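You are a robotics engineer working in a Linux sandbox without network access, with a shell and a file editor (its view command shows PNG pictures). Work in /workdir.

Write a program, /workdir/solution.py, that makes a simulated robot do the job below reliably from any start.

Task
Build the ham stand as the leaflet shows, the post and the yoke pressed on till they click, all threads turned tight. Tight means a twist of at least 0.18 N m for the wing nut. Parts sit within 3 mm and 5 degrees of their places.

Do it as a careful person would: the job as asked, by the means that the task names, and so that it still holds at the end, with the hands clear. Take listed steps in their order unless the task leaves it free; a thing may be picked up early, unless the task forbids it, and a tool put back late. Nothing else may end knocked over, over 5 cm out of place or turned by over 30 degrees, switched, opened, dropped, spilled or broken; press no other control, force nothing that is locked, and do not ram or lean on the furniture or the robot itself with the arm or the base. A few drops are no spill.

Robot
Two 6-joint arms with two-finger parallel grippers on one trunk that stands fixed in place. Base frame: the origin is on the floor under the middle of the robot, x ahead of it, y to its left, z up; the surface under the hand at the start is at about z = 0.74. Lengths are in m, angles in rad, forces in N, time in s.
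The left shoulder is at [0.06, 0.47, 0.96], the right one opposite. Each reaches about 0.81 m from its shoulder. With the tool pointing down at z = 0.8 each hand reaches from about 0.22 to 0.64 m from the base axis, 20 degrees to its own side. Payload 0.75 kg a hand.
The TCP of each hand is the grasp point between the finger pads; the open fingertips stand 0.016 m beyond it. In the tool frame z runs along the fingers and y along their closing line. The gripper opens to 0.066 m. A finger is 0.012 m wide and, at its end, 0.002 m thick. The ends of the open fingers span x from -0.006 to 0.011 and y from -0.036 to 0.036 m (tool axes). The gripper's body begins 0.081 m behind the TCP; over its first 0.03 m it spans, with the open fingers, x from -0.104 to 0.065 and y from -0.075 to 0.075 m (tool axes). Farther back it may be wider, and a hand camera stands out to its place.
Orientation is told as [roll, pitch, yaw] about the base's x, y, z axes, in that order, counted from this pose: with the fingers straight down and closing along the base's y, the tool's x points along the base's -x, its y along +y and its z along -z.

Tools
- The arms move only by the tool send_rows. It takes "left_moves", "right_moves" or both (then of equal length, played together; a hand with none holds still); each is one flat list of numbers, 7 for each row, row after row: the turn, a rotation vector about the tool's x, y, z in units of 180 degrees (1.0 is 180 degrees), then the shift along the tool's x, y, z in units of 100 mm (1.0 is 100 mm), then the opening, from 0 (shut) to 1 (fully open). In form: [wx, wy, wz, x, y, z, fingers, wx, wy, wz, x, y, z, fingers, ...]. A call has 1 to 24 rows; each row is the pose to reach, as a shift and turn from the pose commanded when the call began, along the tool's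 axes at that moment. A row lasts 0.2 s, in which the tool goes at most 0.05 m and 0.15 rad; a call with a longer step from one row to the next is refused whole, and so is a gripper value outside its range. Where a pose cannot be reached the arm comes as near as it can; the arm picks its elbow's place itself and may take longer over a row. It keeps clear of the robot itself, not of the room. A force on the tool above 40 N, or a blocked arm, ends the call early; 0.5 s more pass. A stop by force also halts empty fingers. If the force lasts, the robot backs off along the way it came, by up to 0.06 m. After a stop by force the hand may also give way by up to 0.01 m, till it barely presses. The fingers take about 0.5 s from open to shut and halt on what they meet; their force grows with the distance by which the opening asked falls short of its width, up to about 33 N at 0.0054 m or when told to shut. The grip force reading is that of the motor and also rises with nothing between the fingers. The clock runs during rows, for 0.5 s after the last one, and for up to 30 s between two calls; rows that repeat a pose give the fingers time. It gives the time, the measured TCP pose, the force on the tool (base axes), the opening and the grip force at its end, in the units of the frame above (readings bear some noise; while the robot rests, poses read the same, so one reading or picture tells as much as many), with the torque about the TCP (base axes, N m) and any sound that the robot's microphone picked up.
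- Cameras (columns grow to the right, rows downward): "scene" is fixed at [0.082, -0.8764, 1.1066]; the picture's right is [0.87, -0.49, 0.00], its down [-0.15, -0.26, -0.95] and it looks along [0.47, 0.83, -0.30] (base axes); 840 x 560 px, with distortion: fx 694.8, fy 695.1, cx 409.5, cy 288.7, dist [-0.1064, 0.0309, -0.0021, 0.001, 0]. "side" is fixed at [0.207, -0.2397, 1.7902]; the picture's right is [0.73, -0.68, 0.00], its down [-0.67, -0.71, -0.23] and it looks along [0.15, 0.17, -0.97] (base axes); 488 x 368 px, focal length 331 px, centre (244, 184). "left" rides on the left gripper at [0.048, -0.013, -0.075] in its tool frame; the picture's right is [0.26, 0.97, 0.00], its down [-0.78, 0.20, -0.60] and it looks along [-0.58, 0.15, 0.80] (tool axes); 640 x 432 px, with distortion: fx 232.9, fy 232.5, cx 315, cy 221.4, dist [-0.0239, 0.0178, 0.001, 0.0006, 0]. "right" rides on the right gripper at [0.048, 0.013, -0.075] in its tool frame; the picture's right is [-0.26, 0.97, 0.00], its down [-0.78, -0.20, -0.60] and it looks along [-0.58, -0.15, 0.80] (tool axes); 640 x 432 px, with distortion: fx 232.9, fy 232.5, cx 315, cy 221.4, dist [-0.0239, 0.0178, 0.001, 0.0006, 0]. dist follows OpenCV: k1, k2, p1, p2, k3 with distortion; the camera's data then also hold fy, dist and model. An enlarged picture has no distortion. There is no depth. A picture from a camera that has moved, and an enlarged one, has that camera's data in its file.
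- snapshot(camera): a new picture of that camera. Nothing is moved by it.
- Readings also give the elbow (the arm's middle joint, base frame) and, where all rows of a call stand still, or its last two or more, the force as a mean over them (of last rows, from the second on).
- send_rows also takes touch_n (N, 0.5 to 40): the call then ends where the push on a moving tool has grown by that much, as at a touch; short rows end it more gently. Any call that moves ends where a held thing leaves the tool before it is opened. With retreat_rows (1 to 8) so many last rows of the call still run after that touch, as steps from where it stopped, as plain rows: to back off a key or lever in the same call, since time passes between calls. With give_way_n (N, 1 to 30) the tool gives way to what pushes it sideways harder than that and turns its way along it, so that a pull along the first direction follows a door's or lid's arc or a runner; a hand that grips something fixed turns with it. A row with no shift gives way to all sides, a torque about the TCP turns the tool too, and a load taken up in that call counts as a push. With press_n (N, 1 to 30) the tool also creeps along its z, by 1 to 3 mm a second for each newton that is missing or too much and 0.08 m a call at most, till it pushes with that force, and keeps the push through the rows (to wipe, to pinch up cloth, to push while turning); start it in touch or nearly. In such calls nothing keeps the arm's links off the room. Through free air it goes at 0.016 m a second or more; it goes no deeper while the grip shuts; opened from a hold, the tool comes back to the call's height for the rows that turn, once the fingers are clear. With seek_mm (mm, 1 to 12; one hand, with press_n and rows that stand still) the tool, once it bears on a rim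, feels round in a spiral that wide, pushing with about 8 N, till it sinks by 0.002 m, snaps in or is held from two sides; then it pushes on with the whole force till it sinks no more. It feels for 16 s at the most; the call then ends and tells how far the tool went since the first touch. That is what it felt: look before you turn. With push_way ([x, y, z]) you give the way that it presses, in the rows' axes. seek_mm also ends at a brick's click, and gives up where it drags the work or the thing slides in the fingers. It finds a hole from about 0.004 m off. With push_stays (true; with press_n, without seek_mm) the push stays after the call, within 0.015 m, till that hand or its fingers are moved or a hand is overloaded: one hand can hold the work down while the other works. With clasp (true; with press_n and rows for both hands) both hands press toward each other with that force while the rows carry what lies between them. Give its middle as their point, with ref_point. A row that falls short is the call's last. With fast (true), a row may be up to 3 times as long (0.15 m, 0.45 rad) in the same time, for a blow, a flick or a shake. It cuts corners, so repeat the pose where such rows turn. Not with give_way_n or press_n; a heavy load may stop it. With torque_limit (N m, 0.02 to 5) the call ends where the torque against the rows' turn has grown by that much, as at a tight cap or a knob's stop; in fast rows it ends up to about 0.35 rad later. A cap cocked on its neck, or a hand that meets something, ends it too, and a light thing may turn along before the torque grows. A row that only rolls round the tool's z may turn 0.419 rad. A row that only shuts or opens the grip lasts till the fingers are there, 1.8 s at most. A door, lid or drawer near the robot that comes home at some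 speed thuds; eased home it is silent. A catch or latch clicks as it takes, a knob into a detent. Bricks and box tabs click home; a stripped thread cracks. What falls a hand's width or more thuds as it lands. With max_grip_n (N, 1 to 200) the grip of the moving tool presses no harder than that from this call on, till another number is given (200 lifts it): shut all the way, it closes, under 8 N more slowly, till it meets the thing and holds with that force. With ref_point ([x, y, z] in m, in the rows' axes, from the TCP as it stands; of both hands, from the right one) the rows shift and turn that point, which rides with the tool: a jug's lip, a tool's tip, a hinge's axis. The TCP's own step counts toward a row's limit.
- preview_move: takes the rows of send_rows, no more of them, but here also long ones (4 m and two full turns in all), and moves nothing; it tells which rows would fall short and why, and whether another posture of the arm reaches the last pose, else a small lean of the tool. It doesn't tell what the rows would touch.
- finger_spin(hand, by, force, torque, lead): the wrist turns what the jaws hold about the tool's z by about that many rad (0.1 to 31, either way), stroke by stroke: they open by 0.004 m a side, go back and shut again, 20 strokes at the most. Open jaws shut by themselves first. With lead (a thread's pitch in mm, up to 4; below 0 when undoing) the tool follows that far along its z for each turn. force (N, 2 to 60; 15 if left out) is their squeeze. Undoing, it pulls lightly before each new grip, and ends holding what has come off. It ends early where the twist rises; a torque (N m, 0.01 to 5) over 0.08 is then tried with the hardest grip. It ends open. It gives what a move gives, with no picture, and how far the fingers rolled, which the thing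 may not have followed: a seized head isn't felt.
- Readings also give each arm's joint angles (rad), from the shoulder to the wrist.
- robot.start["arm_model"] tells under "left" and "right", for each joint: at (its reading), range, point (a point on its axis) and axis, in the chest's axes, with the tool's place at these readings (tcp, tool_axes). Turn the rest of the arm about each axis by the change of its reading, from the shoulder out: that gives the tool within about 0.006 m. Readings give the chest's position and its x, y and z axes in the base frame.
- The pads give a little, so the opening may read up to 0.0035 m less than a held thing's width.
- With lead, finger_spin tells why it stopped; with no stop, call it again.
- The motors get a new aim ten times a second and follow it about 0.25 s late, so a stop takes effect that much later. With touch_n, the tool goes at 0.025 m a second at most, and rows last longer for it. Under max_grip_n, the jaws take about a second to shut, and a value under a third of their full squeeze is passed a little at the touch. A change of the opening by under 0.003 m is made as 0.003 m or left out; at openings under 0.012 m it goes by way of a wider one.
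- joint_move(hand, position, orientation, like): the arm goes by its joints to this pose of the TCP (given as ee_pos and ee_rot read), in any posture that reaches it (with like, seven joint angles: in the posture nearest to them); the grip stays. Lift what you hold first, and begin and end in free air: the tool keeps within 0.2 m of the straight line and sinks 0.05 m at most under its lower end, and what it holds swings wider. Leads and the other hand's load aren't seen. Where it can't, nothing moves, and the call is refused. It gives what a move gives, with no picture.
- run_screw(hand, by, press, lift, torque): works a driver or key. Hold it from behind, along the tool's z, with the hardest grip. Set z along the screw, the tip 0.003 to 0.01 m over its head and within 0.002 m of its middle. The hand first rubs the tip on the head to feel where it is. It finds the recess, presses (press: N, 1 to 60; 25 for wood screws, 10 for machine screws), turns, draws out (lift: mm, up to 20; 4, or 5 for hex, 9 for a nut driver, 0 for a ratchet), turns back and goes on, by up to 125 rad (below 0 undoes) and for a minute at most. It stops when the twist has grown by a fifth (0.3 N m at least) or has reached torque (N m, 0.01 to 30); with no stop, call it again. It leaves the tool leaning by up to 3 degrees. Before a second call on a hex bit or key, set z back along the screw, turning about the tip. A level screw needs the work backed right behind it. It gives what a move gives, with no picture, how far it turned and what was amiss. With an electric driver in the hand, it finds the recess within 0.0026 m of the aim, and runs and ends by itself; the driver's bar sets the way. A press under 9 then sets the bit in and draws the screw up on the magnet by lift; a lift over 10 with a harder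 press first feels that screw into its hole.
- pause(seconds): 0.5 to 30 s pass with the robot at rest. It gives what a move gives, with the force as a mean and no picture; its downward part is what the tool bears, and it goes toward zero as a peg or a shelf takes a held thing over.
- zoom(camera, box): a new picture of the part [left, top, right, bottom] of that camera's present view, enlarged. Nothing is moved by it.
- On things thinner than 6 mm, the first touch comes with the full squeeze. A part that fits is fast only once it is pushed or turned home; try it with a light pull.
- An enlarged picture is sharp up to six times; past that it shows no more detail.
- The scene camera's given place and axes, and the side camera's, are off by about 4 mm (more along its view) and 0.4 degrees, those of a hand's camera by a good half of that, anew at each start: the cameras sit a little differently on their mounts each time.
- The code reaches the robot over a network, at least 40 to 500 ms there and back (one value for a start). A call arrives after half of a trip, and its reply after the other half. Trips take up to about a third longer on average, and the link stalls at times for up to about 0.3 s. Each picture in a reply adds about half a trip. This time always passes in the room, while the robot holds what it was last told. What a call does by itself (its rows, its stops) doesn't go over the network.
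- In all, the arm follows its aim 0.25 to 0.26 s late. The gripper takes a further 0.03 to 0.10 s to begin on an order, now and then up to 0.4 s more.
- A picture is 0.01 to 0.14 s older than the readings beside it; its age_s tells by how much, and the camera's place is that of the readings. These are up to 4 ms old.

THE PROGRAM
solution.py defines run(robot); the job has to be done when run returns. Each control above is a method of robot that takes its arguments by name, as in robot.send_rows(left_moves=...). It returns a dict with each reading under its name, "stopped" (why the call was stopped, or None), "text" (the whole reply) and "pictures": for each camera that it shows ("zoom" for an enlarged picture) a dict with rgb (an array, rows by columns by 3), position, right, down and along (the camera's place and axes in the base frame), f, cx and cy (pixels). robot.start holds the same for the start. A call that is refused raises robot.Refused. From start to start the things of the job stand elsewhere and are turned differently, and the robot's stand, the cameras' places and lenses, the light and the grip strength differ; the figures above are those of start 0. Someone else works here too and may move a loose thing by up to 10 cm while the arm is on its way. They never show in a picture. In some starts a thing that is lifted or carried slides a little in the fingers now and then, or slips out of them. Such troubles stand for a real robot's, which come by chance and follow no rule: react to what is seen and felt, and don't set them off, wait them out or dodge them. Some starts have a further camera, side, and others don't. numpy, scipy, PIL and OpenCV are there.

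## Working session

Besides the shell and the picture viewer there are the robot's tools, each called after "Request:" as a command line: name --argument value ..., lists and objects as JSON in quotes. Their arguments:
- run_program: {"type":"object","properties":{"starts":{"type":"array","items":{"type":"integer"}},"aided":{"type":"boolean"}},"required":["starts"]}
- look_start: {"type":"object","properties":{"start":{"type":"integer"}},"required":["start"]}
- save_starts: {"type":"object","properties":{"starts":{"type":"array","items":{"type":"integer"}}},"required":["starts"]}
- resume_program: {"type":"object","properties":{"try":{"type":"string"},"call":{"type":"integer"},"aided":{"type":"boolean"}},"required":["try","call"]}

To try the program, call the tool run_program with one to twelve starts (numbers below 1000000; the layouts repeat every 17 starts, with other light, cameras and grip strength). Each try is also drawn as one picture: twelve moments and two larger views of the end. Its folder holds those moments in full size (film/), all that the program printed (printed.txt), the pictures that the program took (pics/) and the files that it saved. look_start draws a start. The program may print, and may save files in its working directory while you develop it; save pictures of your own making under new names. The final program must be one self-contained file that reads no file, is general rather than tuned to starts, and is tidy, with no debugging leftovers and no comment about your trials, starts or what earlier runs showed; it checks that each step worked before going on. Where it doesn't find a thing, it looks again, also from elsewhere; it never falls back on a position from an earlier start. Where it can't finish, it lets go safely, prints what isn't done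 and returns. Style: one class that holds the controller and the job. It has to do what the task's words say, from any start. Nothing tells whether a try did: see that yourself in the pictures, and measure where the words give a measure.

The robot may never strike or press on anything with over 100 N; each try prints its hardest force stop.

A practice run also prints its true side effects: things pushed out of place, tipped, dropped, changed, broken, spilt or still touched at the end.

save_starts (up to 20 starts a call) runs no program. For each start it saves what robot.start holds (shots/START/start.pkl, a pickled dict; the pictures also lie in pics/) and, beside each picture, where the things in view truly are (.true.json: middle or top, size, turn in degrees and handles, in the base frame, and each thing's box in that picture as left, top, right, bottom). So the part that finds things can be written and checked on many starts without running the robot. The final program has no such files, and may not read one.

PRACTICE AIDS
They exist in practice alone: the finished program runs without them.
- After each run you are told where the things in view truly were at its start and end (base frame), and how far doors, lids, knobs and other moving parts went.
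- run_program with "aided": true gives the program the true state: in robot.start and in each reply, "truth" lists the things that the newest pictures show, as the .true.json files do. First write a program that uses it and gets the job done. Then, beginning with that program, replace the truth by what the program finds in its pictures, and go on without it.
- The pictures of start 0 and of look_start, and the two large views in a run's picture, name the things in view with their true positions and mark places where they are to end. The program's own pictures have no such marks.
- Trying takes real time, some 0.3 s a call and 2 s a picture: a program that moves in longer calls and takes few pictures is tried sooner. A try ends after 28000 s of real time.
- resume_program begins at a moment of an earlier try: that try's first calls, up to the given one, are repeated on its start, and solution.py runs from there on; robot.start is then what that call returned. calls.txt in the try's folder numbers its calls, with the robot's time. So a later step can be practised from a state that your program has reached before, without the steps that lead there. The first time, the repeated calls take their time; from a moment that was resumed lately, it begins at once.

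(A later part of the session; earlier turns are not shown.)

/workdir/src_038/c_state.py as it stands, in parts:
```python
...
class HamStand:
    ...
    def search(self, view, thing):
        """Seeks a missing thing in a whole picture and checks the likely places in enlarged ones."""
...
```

```bash
cd /workdir; cat src/f_handle.py
```

```text
    # ------------------------------------------------------------ handling

    def station(self, arm, x, y, z, yaw, lean, roll):
        side = SIDES[arm.name]
        return shift((x, side * y, z)) @ turn(Z, -side * yaw) @ turn(Y, -lean) @ turn(X, side * roll) @ DOWN

    def retire(self, *arms):
        for arm in arms:
            T = self.station(arm, *AT_REST)
            if norm(offset(self.pose(arm.tool), T)[:3]) > 0.03:
                self.travel(arm, T, FULL_OPENING)

    def look(self, camera, *things, around=None):
        """Measures things in one picture, enlarged around some points or around the first thing."""
        view = self.take(camera, self.corners(things[0]) if around is None else around)
        return [self.measure(view, thing) for thing in things]

    def confirm(self, arm, thing, around=None, least=SEEN):
        """Measures a thing from the hand. If it doesn't show there, it is lost or the arm is not where it seems to be."""
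        scores = self.look(arm.camera, thing, *[self.board] * bool(thing.seat), around=around)
        if max(score or 0 for score in scores) < least:
            thing.found = False
            self.P[arm.at, arm.at] += np.diag(ARM_ERRORS ** 2) * (0.2 if thing is self.board else 0.02)
            raise RuntimeError(f'the {thing.name} is not where it was')

    def reach(self, thing, leg):
        """Brings the open fingers to a hold on a thing, steering by the hand's camera."""
        arm, hold = leg.arm, leg.hold
        least, thing.sought = SEEN if thing.sought or thing.seat else SURE, False

        def around():
            return apply(self.pose(thing) @ hold, box(*[(-60, 60)] * 3) * MM) if thing is self.board else None

        self.retire(*(other for other in self.arms if other is not arm and not other.leg))
        for _ in range(2):
            target = self.pose(thing) @ hold
            self.travel(arm, backed(target, APPROACH), leg.opening)
            self.confirm(arm, thing, around(), least)
            if norm(offset(target, self.pose(thing) @ hold) / spread(15, 12)) < 1:
                break
        arm.leg = leg
        self.glide(arm, backed(self.pose(thing) @ hold, 0.02))
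        self.confirm(arm, thing, around())
        self.glide(arm, backed(self.pose(thing) @ hold, 0.001), 0.005)
        for _ in range(2):
            self.look(arm.camera, thing, around=around())
            target = self.pose(thing) @ hold
            if not self.trim(arm, target, target[:3, 3], COARSE):
                break

    def grip(self, arm):
        self.set_fingers(arm, 0)
        return abs(arm.gap - arm.leg.width) < 5 * MM

    def let_go(self, arm):
        self.relax(arm)
        self.set_fingers(arm, arm.leg.opening)
        arm.held = None
        self.refresh(arm)

    def back_off(self, arm):
        arm.leg = None
        self.glide(arm, backed(self.pose(arm.tool), APPROACH), whole=False)

    def pick(self, thing, leg):
        """Takes a part and lifts it."""
        arm = leg.arm
        if arm.held is thing:
            return
        thing.doubts[leg.index] += 2
        self.reach(thing, leg)
        if not self.grip(arm):
            self.loosen(thing, 3 * ON_SUPPORT)
            raise RuntimeError(f'the fingers missed the {thing.name}')
        thing.doubts[leg.index] -= 2
        tool = self.pose(arm.tool)
        error = offset(np.eye(4), inv(tool) @ self.pose(thing) @ leg.hold) * [1, 0, 1, 0, 1, 0]
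        self.put(thing, arm.tool, tool @ nudge(np.eye(4), error) @ inv(leg.hold), IN_HAND, 1)
        arm.held = thing
        self.lift(arm, LIFT)
        self.check_hold(arm)

    def check_hold(self, arm):
        if arm.gap < arm.leg.width - 5 * MM:
            raise RuntimeError(f'the {arm.held.name} slipped out')
        if (self.look(arm.camera, arm.held)[0] or 0) < SEEN:
            self.loosen(arm.held, 8 * IN_HAND)
            self.look(arm.camera, arm.held)

    @staticmethod
    def is_askew(arm):
        return norm(offset(inv(arm.leg.hold), arm.held.T)[3:]) > ASKEW

    def setting(self, thing, leg, height):
        """The tool's pose for setting a part down; one that has turned far in the fingers is levelled in part only."""
        twist = offset(leg.goal @ inv(thing.T), leg.goal @ leg.hold)[3:]
        T = nudge(leg.goal, np.r_[0, 0, 0, twist * (1 - ASKEW / max(norm(twist), ASKEW))])
        lowest, level = (apply(pose, thing.model.corners)[:, 2].min() for pose in (T, leg.goal))
        return raised(T, height + level - lowest) @ inv(thing.T)

    def set_down(self, thing, leg):
        """Puts the held part down on the table or on the board."""
        arm = leg.arm
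        support = self.board if apply(leg.goal, thing.model.corners)[:, 2].min() > TABLE + 0.012 else None
        self.travel(arm, self.setting(thing, leg, LIFT))
        self.check_hold(arm)
        view = self.take(arm.camera)
        for other in self.things:
            if other.found and not other.fast and other is not thing:
                self.measure(view, other)
        self.glide(arm, self.setting(thing, leg, 0.008))
        self.glide(arm, self.setting(thing, leg, -0.003), 0.003)
        error = offset(leg.goal, self.pose(thing)) * [1, 1, 0, 0, 0, 1]
        self.let_go(arm)
        self.put(thing, support, nudge(leg.goal, error), ON_SUPPORT, 3)
        self.back_off(arm)
        self.confirm(arm, thing)
        thing.sought = True

    def off_seat(self, thing, goal):
        """How a part lies off its goal, in the board's axes."""
        return offset(goal, inv(self.pose(self.board)) @ self.pose(thing))

    def study(self, arm, seat):
        """Measures the held part against what it goes on."""
        place = apply(self.pose(self.board) @ seat.T, box(*[(-55, 55)] * 2, (-10, 20)) * MM)
        self.look(arm.camera, arm.held, self.board, around=np.r_[self.corners(arm.held), place])

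    def over(self, arm, goal, height, aside=0):
        """The pose of the tool that has the held part at some height over its goal."""
        return self.pose(self.board) @ shift(height * UP + aside) @ goal @ inv(arm.held.T)

    def foot(self, part):
        return apply(self.pose(part), part.model.corners[:, 2].min() * UP)

    def aim(self, arm, goal, height, aside=0):
        return self.trim(arm, self.over(arm, goal, height, aside), self.foot(arm.held), FINE)

    def bear_down(self, arm, goal, height, force):
        T = self.over(arm, goal, height)
        self.push(arm, T, force, (T @ arm.held.T)[:3, 3])

    def height_over(self, arm, seat, goal):
        self.study(arm, seat)
        return self.off_seat(arm.held, goal)[Z]

    def peck(self, arm, seat, goal, aside):
        """Lowers the held part a little, and tells whether it has begun to go on."""
        for reach in (0.0045, 0.007):
            self.circle_down(arm, self.over(arm, goal, seat.depth - reach, aside), self.foot(arm.held))
            sunk = seat.depth - self.height_over(arm, seat, goal)
            lean = np.degrees(norm(self.off_seat(arm.held, goal)[3:5]))
            if lean > 5 or not 0.001 < sunk < 0.003:
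                break
        return sunk > 0.003 and lean < 12

    def start_thread(self, arm, seat, goal, aside):
        """Turns the held nut on its stud under a light push, and tells whether it then withstands a light pull."""
        self.circle_down(arm, self.over(arm, goal, seat.depth - 0.003, aside), self.foot(arm.held))
        if self.height_over(arm, seat, goal) > seat.depth - 0.0003:
            self.bear_down(arm, goal, seat.depth - 0.002, 2)
        if self.roll(arm, STROKE + 1, 0):
            raise RuntimeError('the nut jams')
        self.lift(arm, 0.004)
        if self.height_over(arm, seat, goal) < seat.depth + 0.0005:
            return True
        self.roll(arm, -STROKE, 0)
        return False

    def engage(self, arm, seat, goal):
        """Brings the held part over its seat and tries, a little aside if need be, until it has begun to go on."""
        self.travel(arm, self.over(arm, goal, seat.depth + LIFT, seat.sideways))
        self.check_hold(arm)
        self.confirm(arm, self.board)
        self.study(arm, seat)
        self.glide(arm, self.over(arm, goal, seat.depth + 0.006, seat.sideways), 0.008)
        if seat.sideways.any():
            self.study(arm, seat)
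            self.glide(arm, self.over(arm, goal, seat.depth + 0.005, 0.05 * seat.sideways), 0.005)
        for attempt in range(6):
            aside = min(attempt // 2, 1) * 0.0012 * np.array([np.cos(2.4 * attempt), np.sin(2.4 * attempt), 0])
            for _ in range(2):
                self.study(arm, seat)
                if self.is_askew(arm):
                    raise RuntimeError(f'the {arm.held.name} has turned in the fingers')
                if not self.aim(arm, goal, seat.depth + 0.003, aside):
                    break
            if (self.start_thread if seat.fastening == 'thread' else self.peck)(arm, seat, goal, aside):
                return
            self.lift(arm, seat.depth + 0.005 - self.off_seat(arm.held, goal)[Z])
        raise RuntimeError(f'the {arm.held.name} does not go on')

    def sink(self, arm, seat, goal):
        """Pushes the held part right down, or at least down to where it has to click."""
        for force in (3, 10, 16):
            self.bear_down(arm, goal, 0, force)
            self.relax(arm)
            height = self.height_over(arm, seat, goal)
            if self.clicked if seat.fastening else height < 0.0015:
                return
        if height > (0.005 if seat.fastening else 0.0025):
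            raise RuntimeError(f'the {arm.held.name} sticks on the way')

    def insert(self, thing, leg):
        """Puts the held part on its seat and lets go."""
        arm, seat, goal = leg.arm, leg.seat, inv(self.pose(self.board)) @ leg.goal
        self.clicked = False
        if seat.fastening == 'thread':
            self.engage(arm, seat, goal @ turn(Z, self.joints_at(arm, leg.goal @ leg.hold)[5] + STROKE))
        else:
            self.engage(arm, seat, goal)
            self.sink(arm, seat, goal)
        T = self.pose(thing)
        self.let_go(arm)
        thing.seat = seat
        self.put(thing, self.board, T, ANY_WAY, 1)
        self.back_off(arm)
        if seat.fastening == 'thread':
            self.centre(thing, seat.depth - 0.0018)
        elif self.clicked or not seat.fastening:
            self.settle(thing, arm.camera)

    def centre(self, thing, height):
        """Notes that a part is on its seat, at some height; only one that can swivel keeps its heading."""
        seat, turned = thing.seat, heading(thing.T)
        turned = turned if seat.play[5] > np.radians(1) else np.pi * round(turned / np.pi)
        self.put(thing, self.board, self.pose(self.board) @ raised(seat.T, height) @ turn(Z, turned), seat.play, 1)

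    def check_seat(self, thing, camera):
        """Makes sure that a part is at its place; one that is not has to be put on again."""
        self.set_fast(thing, False)
        score = self.look(camera, self.board, thing, around=self.corners(thing))[1] or 0
        if score < SEEN and not self.find_on_seat(camera, thing):
            thing.found = False
            raise RuntimeError(f'the {thing.name} does not show at its place')
        errors = np.array([self.off_seat(thing, thing.seat.T @ S) for S in PARTS[thing.name].symmetries])
        errors[:, 5] *= thing.name not in ('ring', 'nut')
        if abs(errors / spread(2.5, 3.5)).max(1).min() > 1:
            thing.seat = thing.seat if thing.seat.fastening else None
            raise RuntimeError(f'the {thing.name} sits askew')
        self.set_fast(thing, True)

    def set_fast(self, thing, fast):
        thing.fast = fast
        self.assembly = joined([(self.board.model, UPRIGHT)] + [(part.model, part.T) for part in self.things if part.fast])

    def settle(self, thing, camera):
        """Notes that a part is home, on the strength of its click or else of a look."""
        self.centre(thing, 0)
        if self.clicked and thing.seat.fastening == 'click':
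            self.set_fast(thing, True)
        else:
            self.check_seat(thing, camera)

    def press_home(self, thing):
        """Presses on a part's top with the shut fingers, harder and harder, until it clicks."""
        leg = self.fastening_hold(thing, 0.0)
        arm, self.clicked = leg.arm, False
        self.reach(thing, leg)
        tip = apply(self.pose(arm.tool), FINGER_END * MM)
        self.push(arm, raised(self.pose(thing) @ leg.hold, -0.003), 3, tip)
        for force in (14, 20, 26, 30, 33, 33):
            if not self.clicked:
                self.press(arm, force, tip)
        self.relax(arm)
        self.back_off(arm)
        self.settle(thing, arm.camera if self.clicked else self.camera_on(thing))

    def twist(self, arm):
        return self.reply[arm.name + '_ft_torque'][Z]

    def tighten(self, nut):
        """Runs a nut down by half turns of its hub; when it gets hard to turn, goes on in small steps till it is tight."""
        leg = self.fastening_hold(nut, CLEAR_OF_WINGS)
        arm, friction = leg.arm, []
        self.reach(nut, leg)
        for _ in range(18):
            before, tight = arm.q[5], False
            stopped = self.roll(arm, STROKE, 0, torque_limit=0.15)
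            if not stopped:
                friction.append(self.twist(arm))
            while stopped and not tight and arm.command[5] < STROKE + 1 and arm.gap > 0.01:
                self.roll(arm, arm.command[5] + 0.025, 0)
                tight = self.twist(arm) > TIGHT + np.median(friction or [0.2])
            turned, after = (arm.q[5] - before) * (arm.gap > 0.01), arm.q[5]
            nut.T = nut.T @ turn(Z, -turned)
            self.centre(nut, max(0, self.off_seat(nut, nut.seat.T)[Z] - PITCH * turned / (2 * np.pi)))
            if stopped:
                self.set_fingers(arm, CLEAR_OF_WINGS)
                self.anchor(arm)
            if tight and self.off_seat(nut, nut.seat.T)[Z] < 0.002:
                self.back_off(arm)
                self.find_on_seat(arm.camera, nut)
                self.settle(nut, arm.camera)
                return
            self.roll(arm, after - np.pi, CLEAR_OF_WINGS)
            around = apply(self.pose(nut), box(*[(-50, 50)] * 3) * MM)
            if (self.look(arm.camera, self.board, nut, around=around)[1] or 0) < SURE:
                if not self.find_on_seat(arm.camera, nut):
                    nut.found = False
                    raise RuntimeError('the nut does not show on its stud')
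            T = min(self.pose(nut) @ nut.seat.holds, key=lambda T: abs(self.joints_at(arm, T)[5] + STROKE))
            if abs(self.joints_at(arm, T)[5] - arm.q[5]) > 0.3:
                self.roll(arm, self.joints_at(arm, T)[5], CLEAR_OF_WINGS)
            self.trim(arm, T, T[:3, 3], spread((1.2, 1.2, 1.5), (2, 2, 10)))
        raise RuntimeError('the nut does not get tight')

    def slide(self, path):
        """Slides the board along a path by those of its handles that are within reach."""
        handles = [handle for handle in self.handles_for(path, self.room(self.board)) if handle.cost < np.inf]
        for handle in handles:
            self.reach(self.board, handle)
        for handle in handles:
            if not self.grip(handle.arm):
                raise RuntimeError('the fingers missed the board')
        start = self.pose(self.board)
        moves = between(start, path[-1], int(norm((path[-1] - start)[:3, 3]) / 0.008) + 3) @ inv(start)
        tools = [self.pose(handle.arm.tool) for handle in handles]
        try:
            self.follow(*((handle.arm, self.joints_at(handle.arm, moves @ T)) for handle, T in zip(handles, tools)))
        finally:
            handle, T = max(zip(handles, tools), key=lambda pair: pair[0].arm.gap)
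            moved = self.pose(handle.arm.tool) @ inv(T) @ start
            self.put(self.board, None, nudge(start, offset(start, moved) * [1, 1, 0, 0, 0, 1]), ON_SUPPORT, 4)
        for handle in handles:
            self.let_go(handle.arm)
        for handle in handles:
            self.back_off(handle.arm)
            self.confirm(handle.arm, self.board)
```

```bash
cd /workdir; cat src/g_job.py; cat dev/wrap.py; cat dev/ed.py; cat dev/mk.py
```

```text
    # ------------------------------------------------------------ the job

    def survey(self):
        """Looks the table over with both hands."""
        for arm in self.arms:
            self.anchor(arm)
        self.follow(*((arm, [self.joints_at(arm, self.station(arm, *AT_REST))]) for arm in self.arms))
        self.search(self.take(self.cameras['scene']), self.board)
        for arm in self.arms:
            for view in VIEWS:
                self.follow((arm, [self.joints_at(arm, self.station(arm, *view))]))
                if view is VIEWS[0]:
                    self.measure_fingers(arm)
                self.review(arm.camera)
            self.retire(arm)
        self.review(self.cameras['scene'])
        self.surveyed = True

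    def viewpoints(self, place):
        """Leads the free hands to one viewpoint after another, beginning with those that look at a place."""
        views = [(arm, self.station(arm, *view)) for arm in self.arms if not arm.held for view in VIEWS + MORE_VIEWS]
        for arm, T in sorted(views, key=lambda view: norm(apply(view[1], (-0.03, 0, 0.28))[:2] - place[:2])):
            if self.crowding(arm, T[None], FULL_OPENING, self.room(), 0.01)[0] < np.inf:
                self.retire(*(other for other in self.arms if other is not arm and not other.held))
                self.travel(arm, T, FULL_OPENING)
                yield arm.camera

    def find(self, thing):
        """Looks for a lost thing from where the nearer hand is, and then from elsewhere."""
        place, thing.sought = self.pose(thing)[:3, 3], True
        nearer = min(self.arms, key=lambda arm: norm(self.pose(arm.tool)[:3, 3] - place))
        first = self.cameras['scene'] if thing is self.board or nearer.held else nearer.camera
        for camera in itertools.chain([first], self.viewpoints(place), [self.cameras['scene']]):
            self.review(camera)
            if thing.found:
                return
        raise RuntimeError(f'the {thing.name} is nowhere to be seen')

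    def carry(self, thing, plan):
        """Takes the leg that a plan gives for a part. If another part is in the way, that one is moved instead."""
        leg, place = plan(self.room(thing)), apply(self.pose(thing), thing.model.centre)
        if not leg and self.holder(thing):
            leg = self.to_free_place(thing, self.room(thing), NOWHERE)
        for other in sorted(self.loose_parts(), key=lambda other: norm(self.pose(other)[:3, 3] - place)):
            hope = not leg and other is not thing and not self.holder(thing) and plan(self.room(thing, other))
            if hope:
                needed = footprint(self.corners(thing), apply(hope.goal, thing.model.corners))
                leg = self.to_free_place(other, self.room(other), grown(needed, 0.04))
        if not leg:
            raise RuntimeError(f'there is no way to move the {thing.name}')
        self.pick(leg.thing, leg)
        (self.insert if leg.seat else self.set_down)(leg.thing, leg)

    def park(self, thing, area=NOWHERE, planned=()):
        self.carry(thing, lambda room: self.to_free_place(thing, room, area, planned))

    def bring_board_near(self):
        """Takes one step towards having the board within easy reach. Tells whether any was needed."""
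        sweep = stage = self.work_place()
        if not sweep:
            return False
        pin, wall = (handle.cost < np.inf for handle in self.handles_for(sweep.path))
        if not (pin and wall):
            stage = self.sweep(sweep.path[0] @ shift((0.06 if pin else -0.06, 0, 0)), self.room())
        in_way = self.held_parts() + stage.in_way
        if in_way:
            self.park(in_way[0], sweep.area | stage.area)
        else:
            self.slide(stage.path)
        return True

    def fetch_early(self):
        """Moves a part that the post would cut off from the hands. Tells whether there was one."""
        seats = self.open_seats()
        for thing in self.loose_parts():
            last = max(k for k, seat in enumerate(seats) if seat.kind == thing.name)
            if last and not self.to_seat(thing, seats[last], self.room(*self.loose_parts(), planned=seats[:last])):
                self.park(thing, planned=seats[:last])
                return True
        return False

    def mount(self, seat):
        """Takes one leg of a part's way to its seat."""
        fitting = [thing for thing in self.loose_parts() if thing.name == seat.kind]
        thing = max(fitting, key=lambda thing: bool(self.holder(thing)))
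        self.carry(thing, lambda room: self.to_seat(thing, seat, room))

    def secure(self, thing):
        """Finishes the step of a part that has been put on."""
        if thing.seat.fastening == 'click':
            self.press_home(thing)
        elif thing.seat.fastening == 'thread':
            self.tighten(thing)
        else:
            self.check_seat(thing, self.camera_on(thing))

    def camera_on(self, thing):
        return next(self.viewpoints(self.pose(thing)[:3, 3]), self.cameras['scene'])

    def inspect(self):
        """Looks whether the parts that merely sit in their places still do, and takes the hands away."""
        for thing in self.things:
            if thing.name in ('cradle', 'brace'):
                self.check_seat(thing, self.camera_on(thing))
        self.retire(*self.arms)

    def recover(self):
        """Gets the hands back into free air after a mishap."""
        for arm in self.arms:
            self.anchor(arm)
            if arm.held and arm.gap < arm.leg.width - 5 * MM:
                self.put(arm.held, None, self.pose(arm.held), ON_SUPPORT, 1)
                arm.held.found, arm.held = False, None
            if arm.held:
                arm.held.doubts[arm.leg.index] += 3
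                self.lift(arm, LIFT)
            elif arm.leg:
                self.let_go(arm)
                self.back_off(arm)

    def held_parts(self):
        return [arm.held for arm in self.arms if arm.held]

    def loose_parts(self):
        return [thing for thing in self.things[1:] if not thing.seat]

    def open_seats(self):
        return [seat for seat in SEATS if not any(thing.seat is seat and thing.fast for thing in self.things)]

    def step(self):
        """Does the next thing that is to be done. Tells whether the job is finished."""
        missing = [thing for thing in self.things if not thing.found]
        unsettled = [thing for thing in self.things if thing.seat and not thing.fast]
        seats, held = self.open_seats(), self.held_parts()
        if not self.surveyed:
            self.survey()
        elif missing:
            self.find(missing[0])
        elif held and (unsettled or held[0].name != seats[0].kind or self.is_askew(self.holder(held[0]))):
            self.park(held[0])
        elif unsettled:
            self.secure(unsettled[0])
        elif not seats:
            self.inspect()
            return True
        elif not (seats == SEATS and self.bring_board_near() or seats[0].kind == 'post' and not held and self.fetch_early()):
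            self.mount(seats[0])
        return False

    def give_up(self):
        """Puts down what is held and takes the hands away, as far as that still works."""
        steps = [self.recover, *(lambda arm=arm: arm.held and self.park(arm.held) for arm in self.arms),
                 lambda: self.retire(*self.arms)]
        for step in steps:
            try:
                step()
            except (RuntimeError, ValueError, self.robot.Refused) as trouble:
                print('While stopping:', trouble)
        print('Not done:', ', '.join(seat.kind for seat in self.open_seats()) or 'the last check')

    def work(self):
        """Goes on step by step; each part may meet with a few mishaps."""
        mishaps, shaken = [], False
        for _ in range(120):
            try:
                if shaken:
                    self.recover()
                shaken = False
                if self.step():
                    print('The ham stand is built.')
                    return
                self.berth = BERTH
            except (RuntimeError, ValueError, self.robot.Refused) as trouble:
                print('Mishap:', trouble)
                mishaps.append(len(self.open_seats()))
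                shaken, self.berth = True, self.berth + 0.006 if 'force' in str(trouble) else BERTH
                if mishaps.count(mishaps[-1]) > PATIENCE:
                    break
        self.give_up()


def run(robot):
    HamStand(robot).work()
"""dev wrapper: logs, overlays, checkpoints"""
import sys,time,pickle,glob,os,traceback,gzip
import main
from main import *
np.set_printoptions(linewidth=200,suppress=True,precision=2)
TRUE=dict(board='ham stand board',ring='glide ring',cradle='swivel cradle',post='wooden post',brace='wooden brace',yoke='hoof yoke',bar='clamp bar',nut='wing nut')
class Spy:
    def __init__(s,r): s.r=r; s.start=r.start; s.Refused=r.Refused; s.n=0; s.log=None
    def __getattr__(s,k):
        f=getattr(s.r,k)
        def g(**a):
            r=f(**a); s.n+=1; s.last=r
            odd=[l for l in r.get('text','').split('\n') if l.strip() and not l.startswith(('clock','left_','right_','chest','left joints','right joints'))]; keys={a:r[a] for a in r if a not in s.start and 'mean force' not in a and 'joints allow' not in a}
            if k not in('zoom','snapshot') and (odd or keys or r.get('stopped')): s.log('  !!',k,r.get('stopped'),keys,' | '.join(odd)[:400])
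            return r
        return g
class Dev(HamStand):
    def __init__(s,robot,run=None,call=None):
        s.f=open('log.txt','w',buffering=1); s.t0=time.time(); s.np_=0; s.view=None; s.reply=robot.start
        spy=Spy(robot); spy.log=s.log
        if run:
            s.robot=spy; spy.n=call; s.__dict__.update(undump(glob.glob(f'/workdir/runs/{run}*/state{call:03d}.pkl')[0])); s.view=None
            for t in s.things: t.__dict__.setdefault('fast',bool(t.seat))
            reattach(s)
            for a in s.arms: a.__dict__.setdefault('leg',None)
        else: super().__init__(spy)
        ff=main.fit_edges
        def fe(view,model,guess,cov,screens):
            r=ff(view,model,guess,cov,screens)
            if r: r.guess=guess; r.cov=cov
            s.fits.append((model,r,screens,guess)); return r
        main.fit_edges=fe; s.fits=[]
    def log(s,*a): print('[%d %.0fs r%.0f]'%(s.robot.n,s.reply['clock'],time.time()-s.t0),*a,file=s.f)
    def flush(s):
        v=s.view
        if v is not None:
            im=((v.rgb[...,::-1]/255.)**.7*255).astype(np.uint8).copy()
            for pix,col in v.marks:
                for u in pix: cv2.circle(im,tuple(np.rint(u*16).astype(int)),11,col,-1,cv2.LINE_AA,4)
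            cv2.putText(im,'%d %s %s'%(v.id,v.camera.name,' '.join(v.notes)),(3,14),0,.45,(0,0,0),3); cv2.putText(im,'%d %s %s'%(v.id,v.camera.name,' '.join(v.notes)),(3,14),0,.45,(0,255,255),1)
            cv2.imwrite('v%03d.jpg'%v.id,im,[1,88])
    def take(s,camera,points=None):
        v=super().take(camera,points); v.id=s.robot.n; v.marks=[]; v.notes=[]; s.view=v; s.flush()
        s.dump('snap%03d.pkl'%v.id,shot=Bag(rgb=v.rgb,f=v.f,centre=v.centre,T=v.T,camera=camera)); return v
    def mark(s,view,model,T,screens,col,note):
        view.marks.append((edge_points(view,model,T,screens,4).pixels,col)); view.notes.append(note); s.view=view; s.flush()
    def update(s,A,fit):
        C=A@s.P@A.T; g=fit.pull; H=fit.information
        try: s.m2=g@np.linalg.lstsq(H+H@C@H,g,rcond=1e-12)[0]
        except Exception: s.m2=-1
        s.used=fit; super().update(A,fit)
    def measure(s,view,thing):
        s.fits=[]; s.used=None; r=super().measure(view,thing)
        if r is not None:
            f=s.used or s.fits[0][1]; d=offset(f.guess,f.T); d[:3]=apply(f.T,thing.model.centre)-apply(f.guess,thing.model.centre)
            s.log('   v%d %s %s'%(view.id,view.camera.name,thing.name),' '.join('%.2f'%x[1].score for x in s.fits if x[1]),'n',f.count,'d',(d*np.r_[[1e3]*3,[57.3]*3]).round(1),'m2 %.0f'%s.m2 if s.used else 'REJ','MOVED' if len(s.fits)>1 and s.used is s.fits[1][1] else '')
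            s.mark(view,s.fits[0][0],s.pose(thing),s.screens(view,thing),(255,0,255) if s.used else (0,0,255),'%s %.2f'%(thing.name,r))
        return r
    def measure_fingers(s,arm):
        s.fits=[]; T=arm.camera.T.copy(); super().measure_fingers(arm)
        s.log('fingers',[f[1] and '%.2f'%f[1].score for f in s.fits],offset(T,arm.camera.T)*1e3)
        s.mark(s.view,s.fits[-1][0],s.pose(arm.tool),[],(255,0,255),'fingers')
    def try_guess(s,view,thing,T):
        f=super().try_guess(view,thing,T); s.log('   guess v%d'%view.id,thing.name,T[:2,3],f and '%.2f %d'%(f.score,f.count)); return f
    def blobs_like(s,view,thing):
        b=super().blobs_like(view,thing); s.log('  blobs v%d'%view.id,thing.name,[(round(float(m[0][0]),2),m[0][1][:2,3].round(2).tolist()) for m in b]); return b
    def follow(s,*paths,**k):
        super().follow(*paths,**k)
        for arm,p in paths: s.log('  follow',arm.name,'miss',((arm.q-p[-1])*1e3).round(1),'mm',((tool_of(arm.q)-tool_of(p[-1]))[:3,3]*1e3).round(1),'F',s.reply[arm.name+'_force'])
    def send(s,tracks,**k):
        q0=[a.q for a,_ in tracks]; c0=[a.command for a,_ in tracks]; r=super().send(tracks,**k)
        with open('moves.pkl','ab') as f:
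            for (a,rows),q,c in zip(tracks,q0,c0): pickle.dump(dict(n=s.robot.n,arm=a.name,q0=q,c0=c,rows=np.array(rows),q=a.q,load=s.load_of(a),F=s.reply[a.name+'_force'],M=s.reply[a.name+'_ft_torque'],caller=sys._getframe(1).f_code.co_name,free=sys._getframe(1).f_locals.get('free')),f)
        return r
    def report(s):
        for t in s.things:
            T=s.pose(t); s.log('thing',t.name,t.found,(apply(T,t.model.centre)*1e3).round(1),'yaw %.1f'%np.degrees(np.arctan2(T[1,0],T[0,0])),'tilt %.1f'%np.degrees(tilt(T)))
        for a in s.arms: s.log('arm',a.name,np.degrees(a.errors[:12]),'base',offset(a.shoulder,a.parent.T)*1e3,'tool',offset(np.eye(4),a.tool.T)*1e3)
    def dump(s,name,**more):
        d={k:v for k,v in s.__dict__.items() if k not in('robot','f','t0','view','fits','used','args','shot','error','assembly')}; d.update(more); d['reply']={k:v for k,v in s.reply.items() if k!='pictures'}
        names={id(t.model):t.name for t in s.things}; names.update({id(c.lens.rgb):'none' for c in s.cameras.values()}); names.update({id(c.lens.channels):'none' for c in s.cameras.values()})
        names.update({id(x):k for k,x in enumerate(SEATS)})
        class Pk(pickle.Pickler):
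            def persistent_id(p,o): return names.get(id(o))
        with gzip.open(name,'wb',1) as f: Pk(f).dump(d)
    def save(s,tag='',**more):
        s.dump('state%03d.pkl'%s.robot.n,**more); s.log('SAVED',tag)
def reattach(s):
    s.__dict__.setdefault("berth",BERTH); s.__dict__.setdefault("surveyed",True)
    for t in s.things:
        if t.parent is not None and t.parent is not s.board and t.seat: t.T=inv(s.pose(s.board))@s.pose(t); t.parent=s.board
    s.assembly=joined([(s.board.model,UPRIGHT)]+[(t.model,t.T) for t in s.things if t.__dict__.get('fast')])
MODELS={}
def undump(name):
    class Up(pickle.Unpickler):
        def persistent_load(p,k):
            if isinstance(k,int): return SEATS[k]
            if k!='none' and k not in MODELS: MODELS[k]=edge_model(*SHAPES[k])
            return MODELS.get(k)
    return Up(gzip.open(name,'rb')).load()
def snap(run,k,cls=HamStand):
    """state and view as they were when picture k was taken"""
    s=cls.__new__(cls); s.__dict__.update(undump(glob.glob(f'/workdir/runs/{run}*/snap{k:03d}.pkl')[0])); w=s.shot; reattach(s)
    v=view_of(dict(rgb=w.rgb,f=w.f,cx=w.centre[0]+.5,cy=w.centre[1]+.5,position=w.T[:3,3],right=w.T[:3,0],down=w.T[:3,1],along=w.T[:3,2])); v.camera=w.camera; v.colours=None
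    return s,v
def paint(v,items,up=1):
    im=cv2.resize(((v.rgb[...,::-1]/255.)**.7*255).astype(np.uint8),None,fx=up,fy=up,interpolation=cv2.INTER_CUBIC)
    for m,T,sc in items:
        for u in edge_points(v,m,T,sc,3).pixels: cv2.circle(im,tuple(np.rint(((u+.5)*up-.5)*16).astype(int)),10,(255,0,255),-1,cv2.LINE_AA,4)
    return im
def _trace(name,fmt):
    def f(s,*a,**k):
        s.log('>',name,fmt(s,*a,**k)); s.dump('state%03d.pkl'%s.robot.n,args=a); return getattr(HamStand,name)(s,*a,**k)
    setattr(Dev,name,f)
def _leg(l): return '%s g%d seat %d'%(l.arm.name,l.index[1],bool(l.seat))+' goal %s'%l.goal[:3,3].round(3)
_trace('pick',lambda s,t,l:t.name+' '+_leg(l)+' lean %.0f'%np.degrees(tilt(s.pose(t)@l.hold)))
_trace('set_down',lambda s,t,l:t.name)
_trace('insert',lambda s,t,l:t.name+' lean %.0f'%np.degrees(tilt(l.goal@l.hold)))
_trace('press_home',lambda s,t:t.name)
_trace('slide',lambda s,p:'%s -> %s'%(apply(p[0],MORTISE*MM).round(3),apply(p[-1],MORTISE*MM).round(3)))
def _wrap(name,fmt):
    def f(s,*a,**k):
        r=getattr(HamStand,name)(s,*a,**k); s.log('  ',name,fmt(s,r,*a,**k)); return r
    setattr(Dev,name,f)
U=np.r_[[1e3]*3,[57.3]*3]
_wrap('set_fingers',lambda s,r,a,g:'%s ask %.1f gap %.1f F %.1f'%(a.name,g*1e3,a.gap*1e3,s.reply[a.name+'_grip_force']))
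_wrap('height_over',lambda s,r,a,seat,goal:(s.off_seat(a.held,goal)*U).round(1))
_wrap('set_fast',lambda s,r,t,f:f and (t.name,(s.off_seat(t,t.seat.T)*U).round(1)))
_wrap('centre',lambda s,r,t,h:round(h*1e3,1))
_wrap('push',lambda s,r,a,T,f,*b,**k:'%s N: left %s F %s'%(f,(offset(T,s.pose(a.tool))*U).round(1),s.reply[a.name+'_force']))
_wrap('press',lambda s,r,a,f,p:'%s N: F %s z %.1f'%(f,s.reply[a.name+'_force'],s.pose(a.tool)[2,3]*1e3))
def _trim(s,arm,T,point,tol):
    e=lambda:(carry_over(shift(s.pose(arm.tool)[:3,3]),point)@offset(s.pose(arm.tool),T)*U).round(1); a=e(); q=arm.q
    r=HamStand.trim(s,arm,T,point,tol); s.log('   trim',a,'->',*((e(),((arm.q-q)*1e3).round(0)) if r else ['ok'])); return r
Dev.trim=_trim
def _study(s,arm,seat):
    HamStand.study(s,arm,seat); t=arm.held; A=s.sensitivity(t,s.board,apply(s.pose(t),t.model.corners[:,2].min()*UP))[:2]; s.log('   doubt %.2f'%(1e3*np.sqrt(np.trace(A@s.P@A.T))))
Dev.study=_study

def _step(s):
    try: return HamStand.step(s)
    except Exception as e:
        s.log('TROUBLE',e,[(x.name,x.lineno) for x in traceback.extract_tb(e.__traceback__) if 'main' in x.filename]); s.dump('state%03d.pkl'%s.robot.n,args=()); raise
Dev.step=_step
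def _survey(s):
    HamStand.survey(s); s.report(); s.save()
Dev.survey=_survey
_trace('tighten',lambda s,t:'')
_trace('inspect',lambda s:'')
_trace('find',lambda s,t:t.name)
_wrap('roll',lambda s,r,a,q,g,**k:'to %.2f q6 %.3f M %.2f gap %.1f'%(q,a.q[5],s.twist(a),a.gap*1e3))
_wrap('find_on_seat',lambda s,r,c,t:r)
def go(robot,*a,cls=Dev):
    s=cls(robot,*a); main.PATIENCE=6
    try: s.work()
    except Exception: traceback.print_exc(file=sys.stdout)
    s.report(); s.save()
def sub(f,a,b,n=1):
    f=f if '/' in f else __import__('glob').glob('/workdir/src/'+f+'_*.py')[0]
    t=open(f).read(); assert t.count(a)==n,(f,a,t.count(a)); open(f,'w').write(t.replace(a,b))
import glob
open('/workdir/dev/main.py','w').write(''.join(open(f).read() for f in sorted(glob.glob('/workdir/src/?_*.py'))))
```

```bash
cd /workdir; cat dev/y2.py; cat dev/y5.py; cat dev/lg.sh; cat dev/sheet.py; ls runs | tail -30; df -h . | tail -1
```

```text
from wrap import *
import re
def trial(d,k,name):
    run=os.path.basename(d)
    s,v=snap(run,k); arm=v.camera.arm
    end=undump(sorted(glob.glob(d+'/state*.pkl'))[-1])['cameras'][name]
    blades = edge_model(finger_solids(arm.gap)[::3]); blades.crease[:] = False
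    keep=blades.points[:,2]>-30*MM
    for key in ('points','steps','a','b','crease','fillet'): vars(blades)[key]=vars(blades)[key][keep]
    T=s.pose(arm.tool); s.P[arm.camera.at,arm.camera.at]=np.diag(spread((1.8,1.8,3.6),0.2)**2); A=s.sensitivity(arm.tool,arm.camera,T[:3,3]); C=A@s.P@A.T
    out=[]
    truth=v.T@inv(end.T)
    for j in (0,-4,4,-8,8):
        g=shift(j*MM*v.T[:3,2])@T
        f=fit_edges(v,blades,g,C,[]); e=(f.T-truth)[:3,3]@v.T[:3,:3]
        out.append((f.score,(e*1e3).round(1),(f.T-T)[:3,3]@v.T[:3,:3]*1e3))
    best=max(out,key=lambda o:o[0])
    print(run[-3:],name[0],' '.join('%.2f'%o[0] for o in out),'first',out[0][1],'best',best[1],best[2].round(1),flush=True)
for d in sorted(glob.glob('/workdir/runs/03[079]*')):
    L=open(d+'/log.txt').read()
    for k,name in zip(re.findall(r'\[(\d+) \S+ \S+\] fingers',L),SIDES): trial(d,int(k)-1,name)
import re,glob,sys
for f in sorted(sum((glob.glob(f'/workdir/runs/{r}*/log.txt') for r in sys.argv[1:]),[])):
    L=open(f).read().split('\n'); last=''; out=[]
    for l in L:
        m=re.search(r'\] > (\w+) ?(\w*)',l)
        if m and m.group(1)!='find': last=m.group(2) if m.group(1)!='slide' else 'board'
        if 'TROUBLE' in l:
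            fn=re.findall(r"\('(\w+)', \d+\)",l); msg=l.split('TROUBLE ')[1].split(' [(')[0]
            msg='SLIP' if 'left the tool' in msg or 'slipped' in msg else 'FORCE' if 'force' in msg else msg.replace('the ','').replace('is not where it was','gone').replace('is nowhere to be seen','LOST')[:28]
            o='%s:%s(%s %s)'%(l[1:].split()[0],msg,last if msg in('SLIP','FORCE') else '','>'.join(x for x in fn[2:] if x not in('carry','follow','confirm','park','glide','play')))
            if not out or out[-1].split(':')[1]!=o.split(':')[1]: out.append(o)
    if out: print(f.split('/')[-2].replace('start',''),' '.join(out).replace('( pick>reach)','').replace('( )',''))
#!/bin/bash
# usage: lg.sh run from to [regex to drop]
awk -v a=$2 -v b=$3 '{n=substr($1,2)+0} n>=a && n<=b' /workdir/runs/$1*/log.txt | grep -vE "] thing |] arm |blobs|guess|${4:-zzzz}" | sed -E 's/ r[0-9]+\]/]/; s/ +/ /g; s/\[ /[/g; s/-0\. /0 /g; s/np\.float64//g' | cut -c1-${5:-170}
import sys,cv2,glob,numpy as np
run=glob.glob('/workdir/runs/'+sys.argv[1]+'*')[0]; cols=int(sys.argv[2]); W=int(sys.argv[3]); ims=[]
for a in sys.argv[4:]:
    lo,hi=(list(map(int,a.split('-')))*2)[:2]
    for k in range(lo,hi+1):
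        im=cv2.imread(f'{run}/v{k:03d}.jpg') if glob.glob(f'{run}/v{k:03d}.jpg') else None
        if im is not None: ims.append(cv2.resize(im,(W,W*27//40),interpolation=cv2.INTER_AREA))
ims+=[0*ims[0]]*(-len(ims)%cols)
cv2.imwrite('/workdir/pics/a.png',np.vstack([np.hstack(ims[k:k+cols]) for k in range(0,len(ims),cols)]))
037_start158
037_start159
037_start160
037_start161
037_start162
037_start163
038_start164
038_start165
038_start166
038_start167
038_start168
038_start169
038_start170
038_start171
038_start172
038_start173
038_start174
038_start175
039_start169
039_start171
039_start173
039_start174
039_start176
039_start177
039_start178
039_start179
039_start180
039_start181
039_start182
039_start183
/dev/vda        252G   17G   66G  20% /
```

```bash
cd /workdir; python3 - <<'E'
import re,glob,collections
c=collections.Counter()
for f in sorted(glob.glob('runs/03[079]*/log.txt')):
    mode=None
    for l in open(f):
        m=re.search(r'\] > (\w+)',l)
        if m: mode=m.group(1)
        m=re.search(r'roll to 1.57 q6 (\S+) M (\S+) gap (\S+)',l)
        if m and mode=='tighten':
            g=float(m.group(3)); c[round(g*2)/2]+=1
            if not 17<g<20.5: print(f.split('/')[1],l.strip())
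print(sorted(c.items()))
E
```

```text
039_start169 [433 784s r1180]    roll to 1.57 q6 -1.555 M 0.02 gap 28.1
039_start169 [442 796s r1199]    roll to 1.57 q6 -1.578 M -0.09 gap 8.6
039_start169 [455 818s r1232]    roll to 1.57 q6 -2.002 M -0.07 gap 25.1
039_start169 [464 828s r1250]    roll to 1.57 q6 -1.943 M -0.04 gap 25.7
039_start169 [477 849s r1289]    roll to 1.57 q6 -1.585 M 0.14 gap 29.7
039_start169 [490 871s r1333]    roll to 1.57 q6 -1.566 M 0.03 gap 29.0
039_start169 [501 884s r1362]    roll to 1.57 q6 -1.595 M 0.32 gap 32.0
039_start169 [510 895s r1383]    roll to 1.57 q6 -1.576 M 0.05 gap 28.7
039_start169 [523 917s r1418]    roll to 1.57 q6 -1.583 M 0.31 gap 31.7
039_start169 [532 928s r1437]    roll to 1.57 q6 -1.553 M 0.12 gap 29.7
039_start169 [565 979s r1536]    roll to 1.57 q6 -1.585 M 0.21 gap 32.3
039_start169 [652 1151s r1788]    roll to 1.57 q6 -1.569 M -0.07 gap 0.7
039_start169 [660 1162s r1801]    roll to 1.57 q6 -1.613 M 0.57 gap 36.6
039_start169 [669 1173s r1812]    roll to 1.57 q6 -1.621 M 0.46 gap 37.0
039_start169 [678 1184s r1826]    roll to 1.57 q6 -1.581 M -0.10 gap 11.9
039_start169 [687 1196s r1840]    roll to 1.57 q6 -1.593 M 0.42 gap 35.6
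039_start169 [696 1208s r1855]    roll to 1.57 q6 -1.044 M -0.14 gap 0.7
[(0.5, 2), (8.5, 1), (12.0, 1), (17.5, 58), (18.0, 11), (18.5, 202), (19.0, 438), (25.0, 1), (25.5, 1), (28.0, 1), (28.5, 1), (29.0, 1), (29.5, 2), (31.5, 1), (32.0, 1), (32.5, 1), (35.5, 1), (36.5, 1), (37.0, 1)]
```

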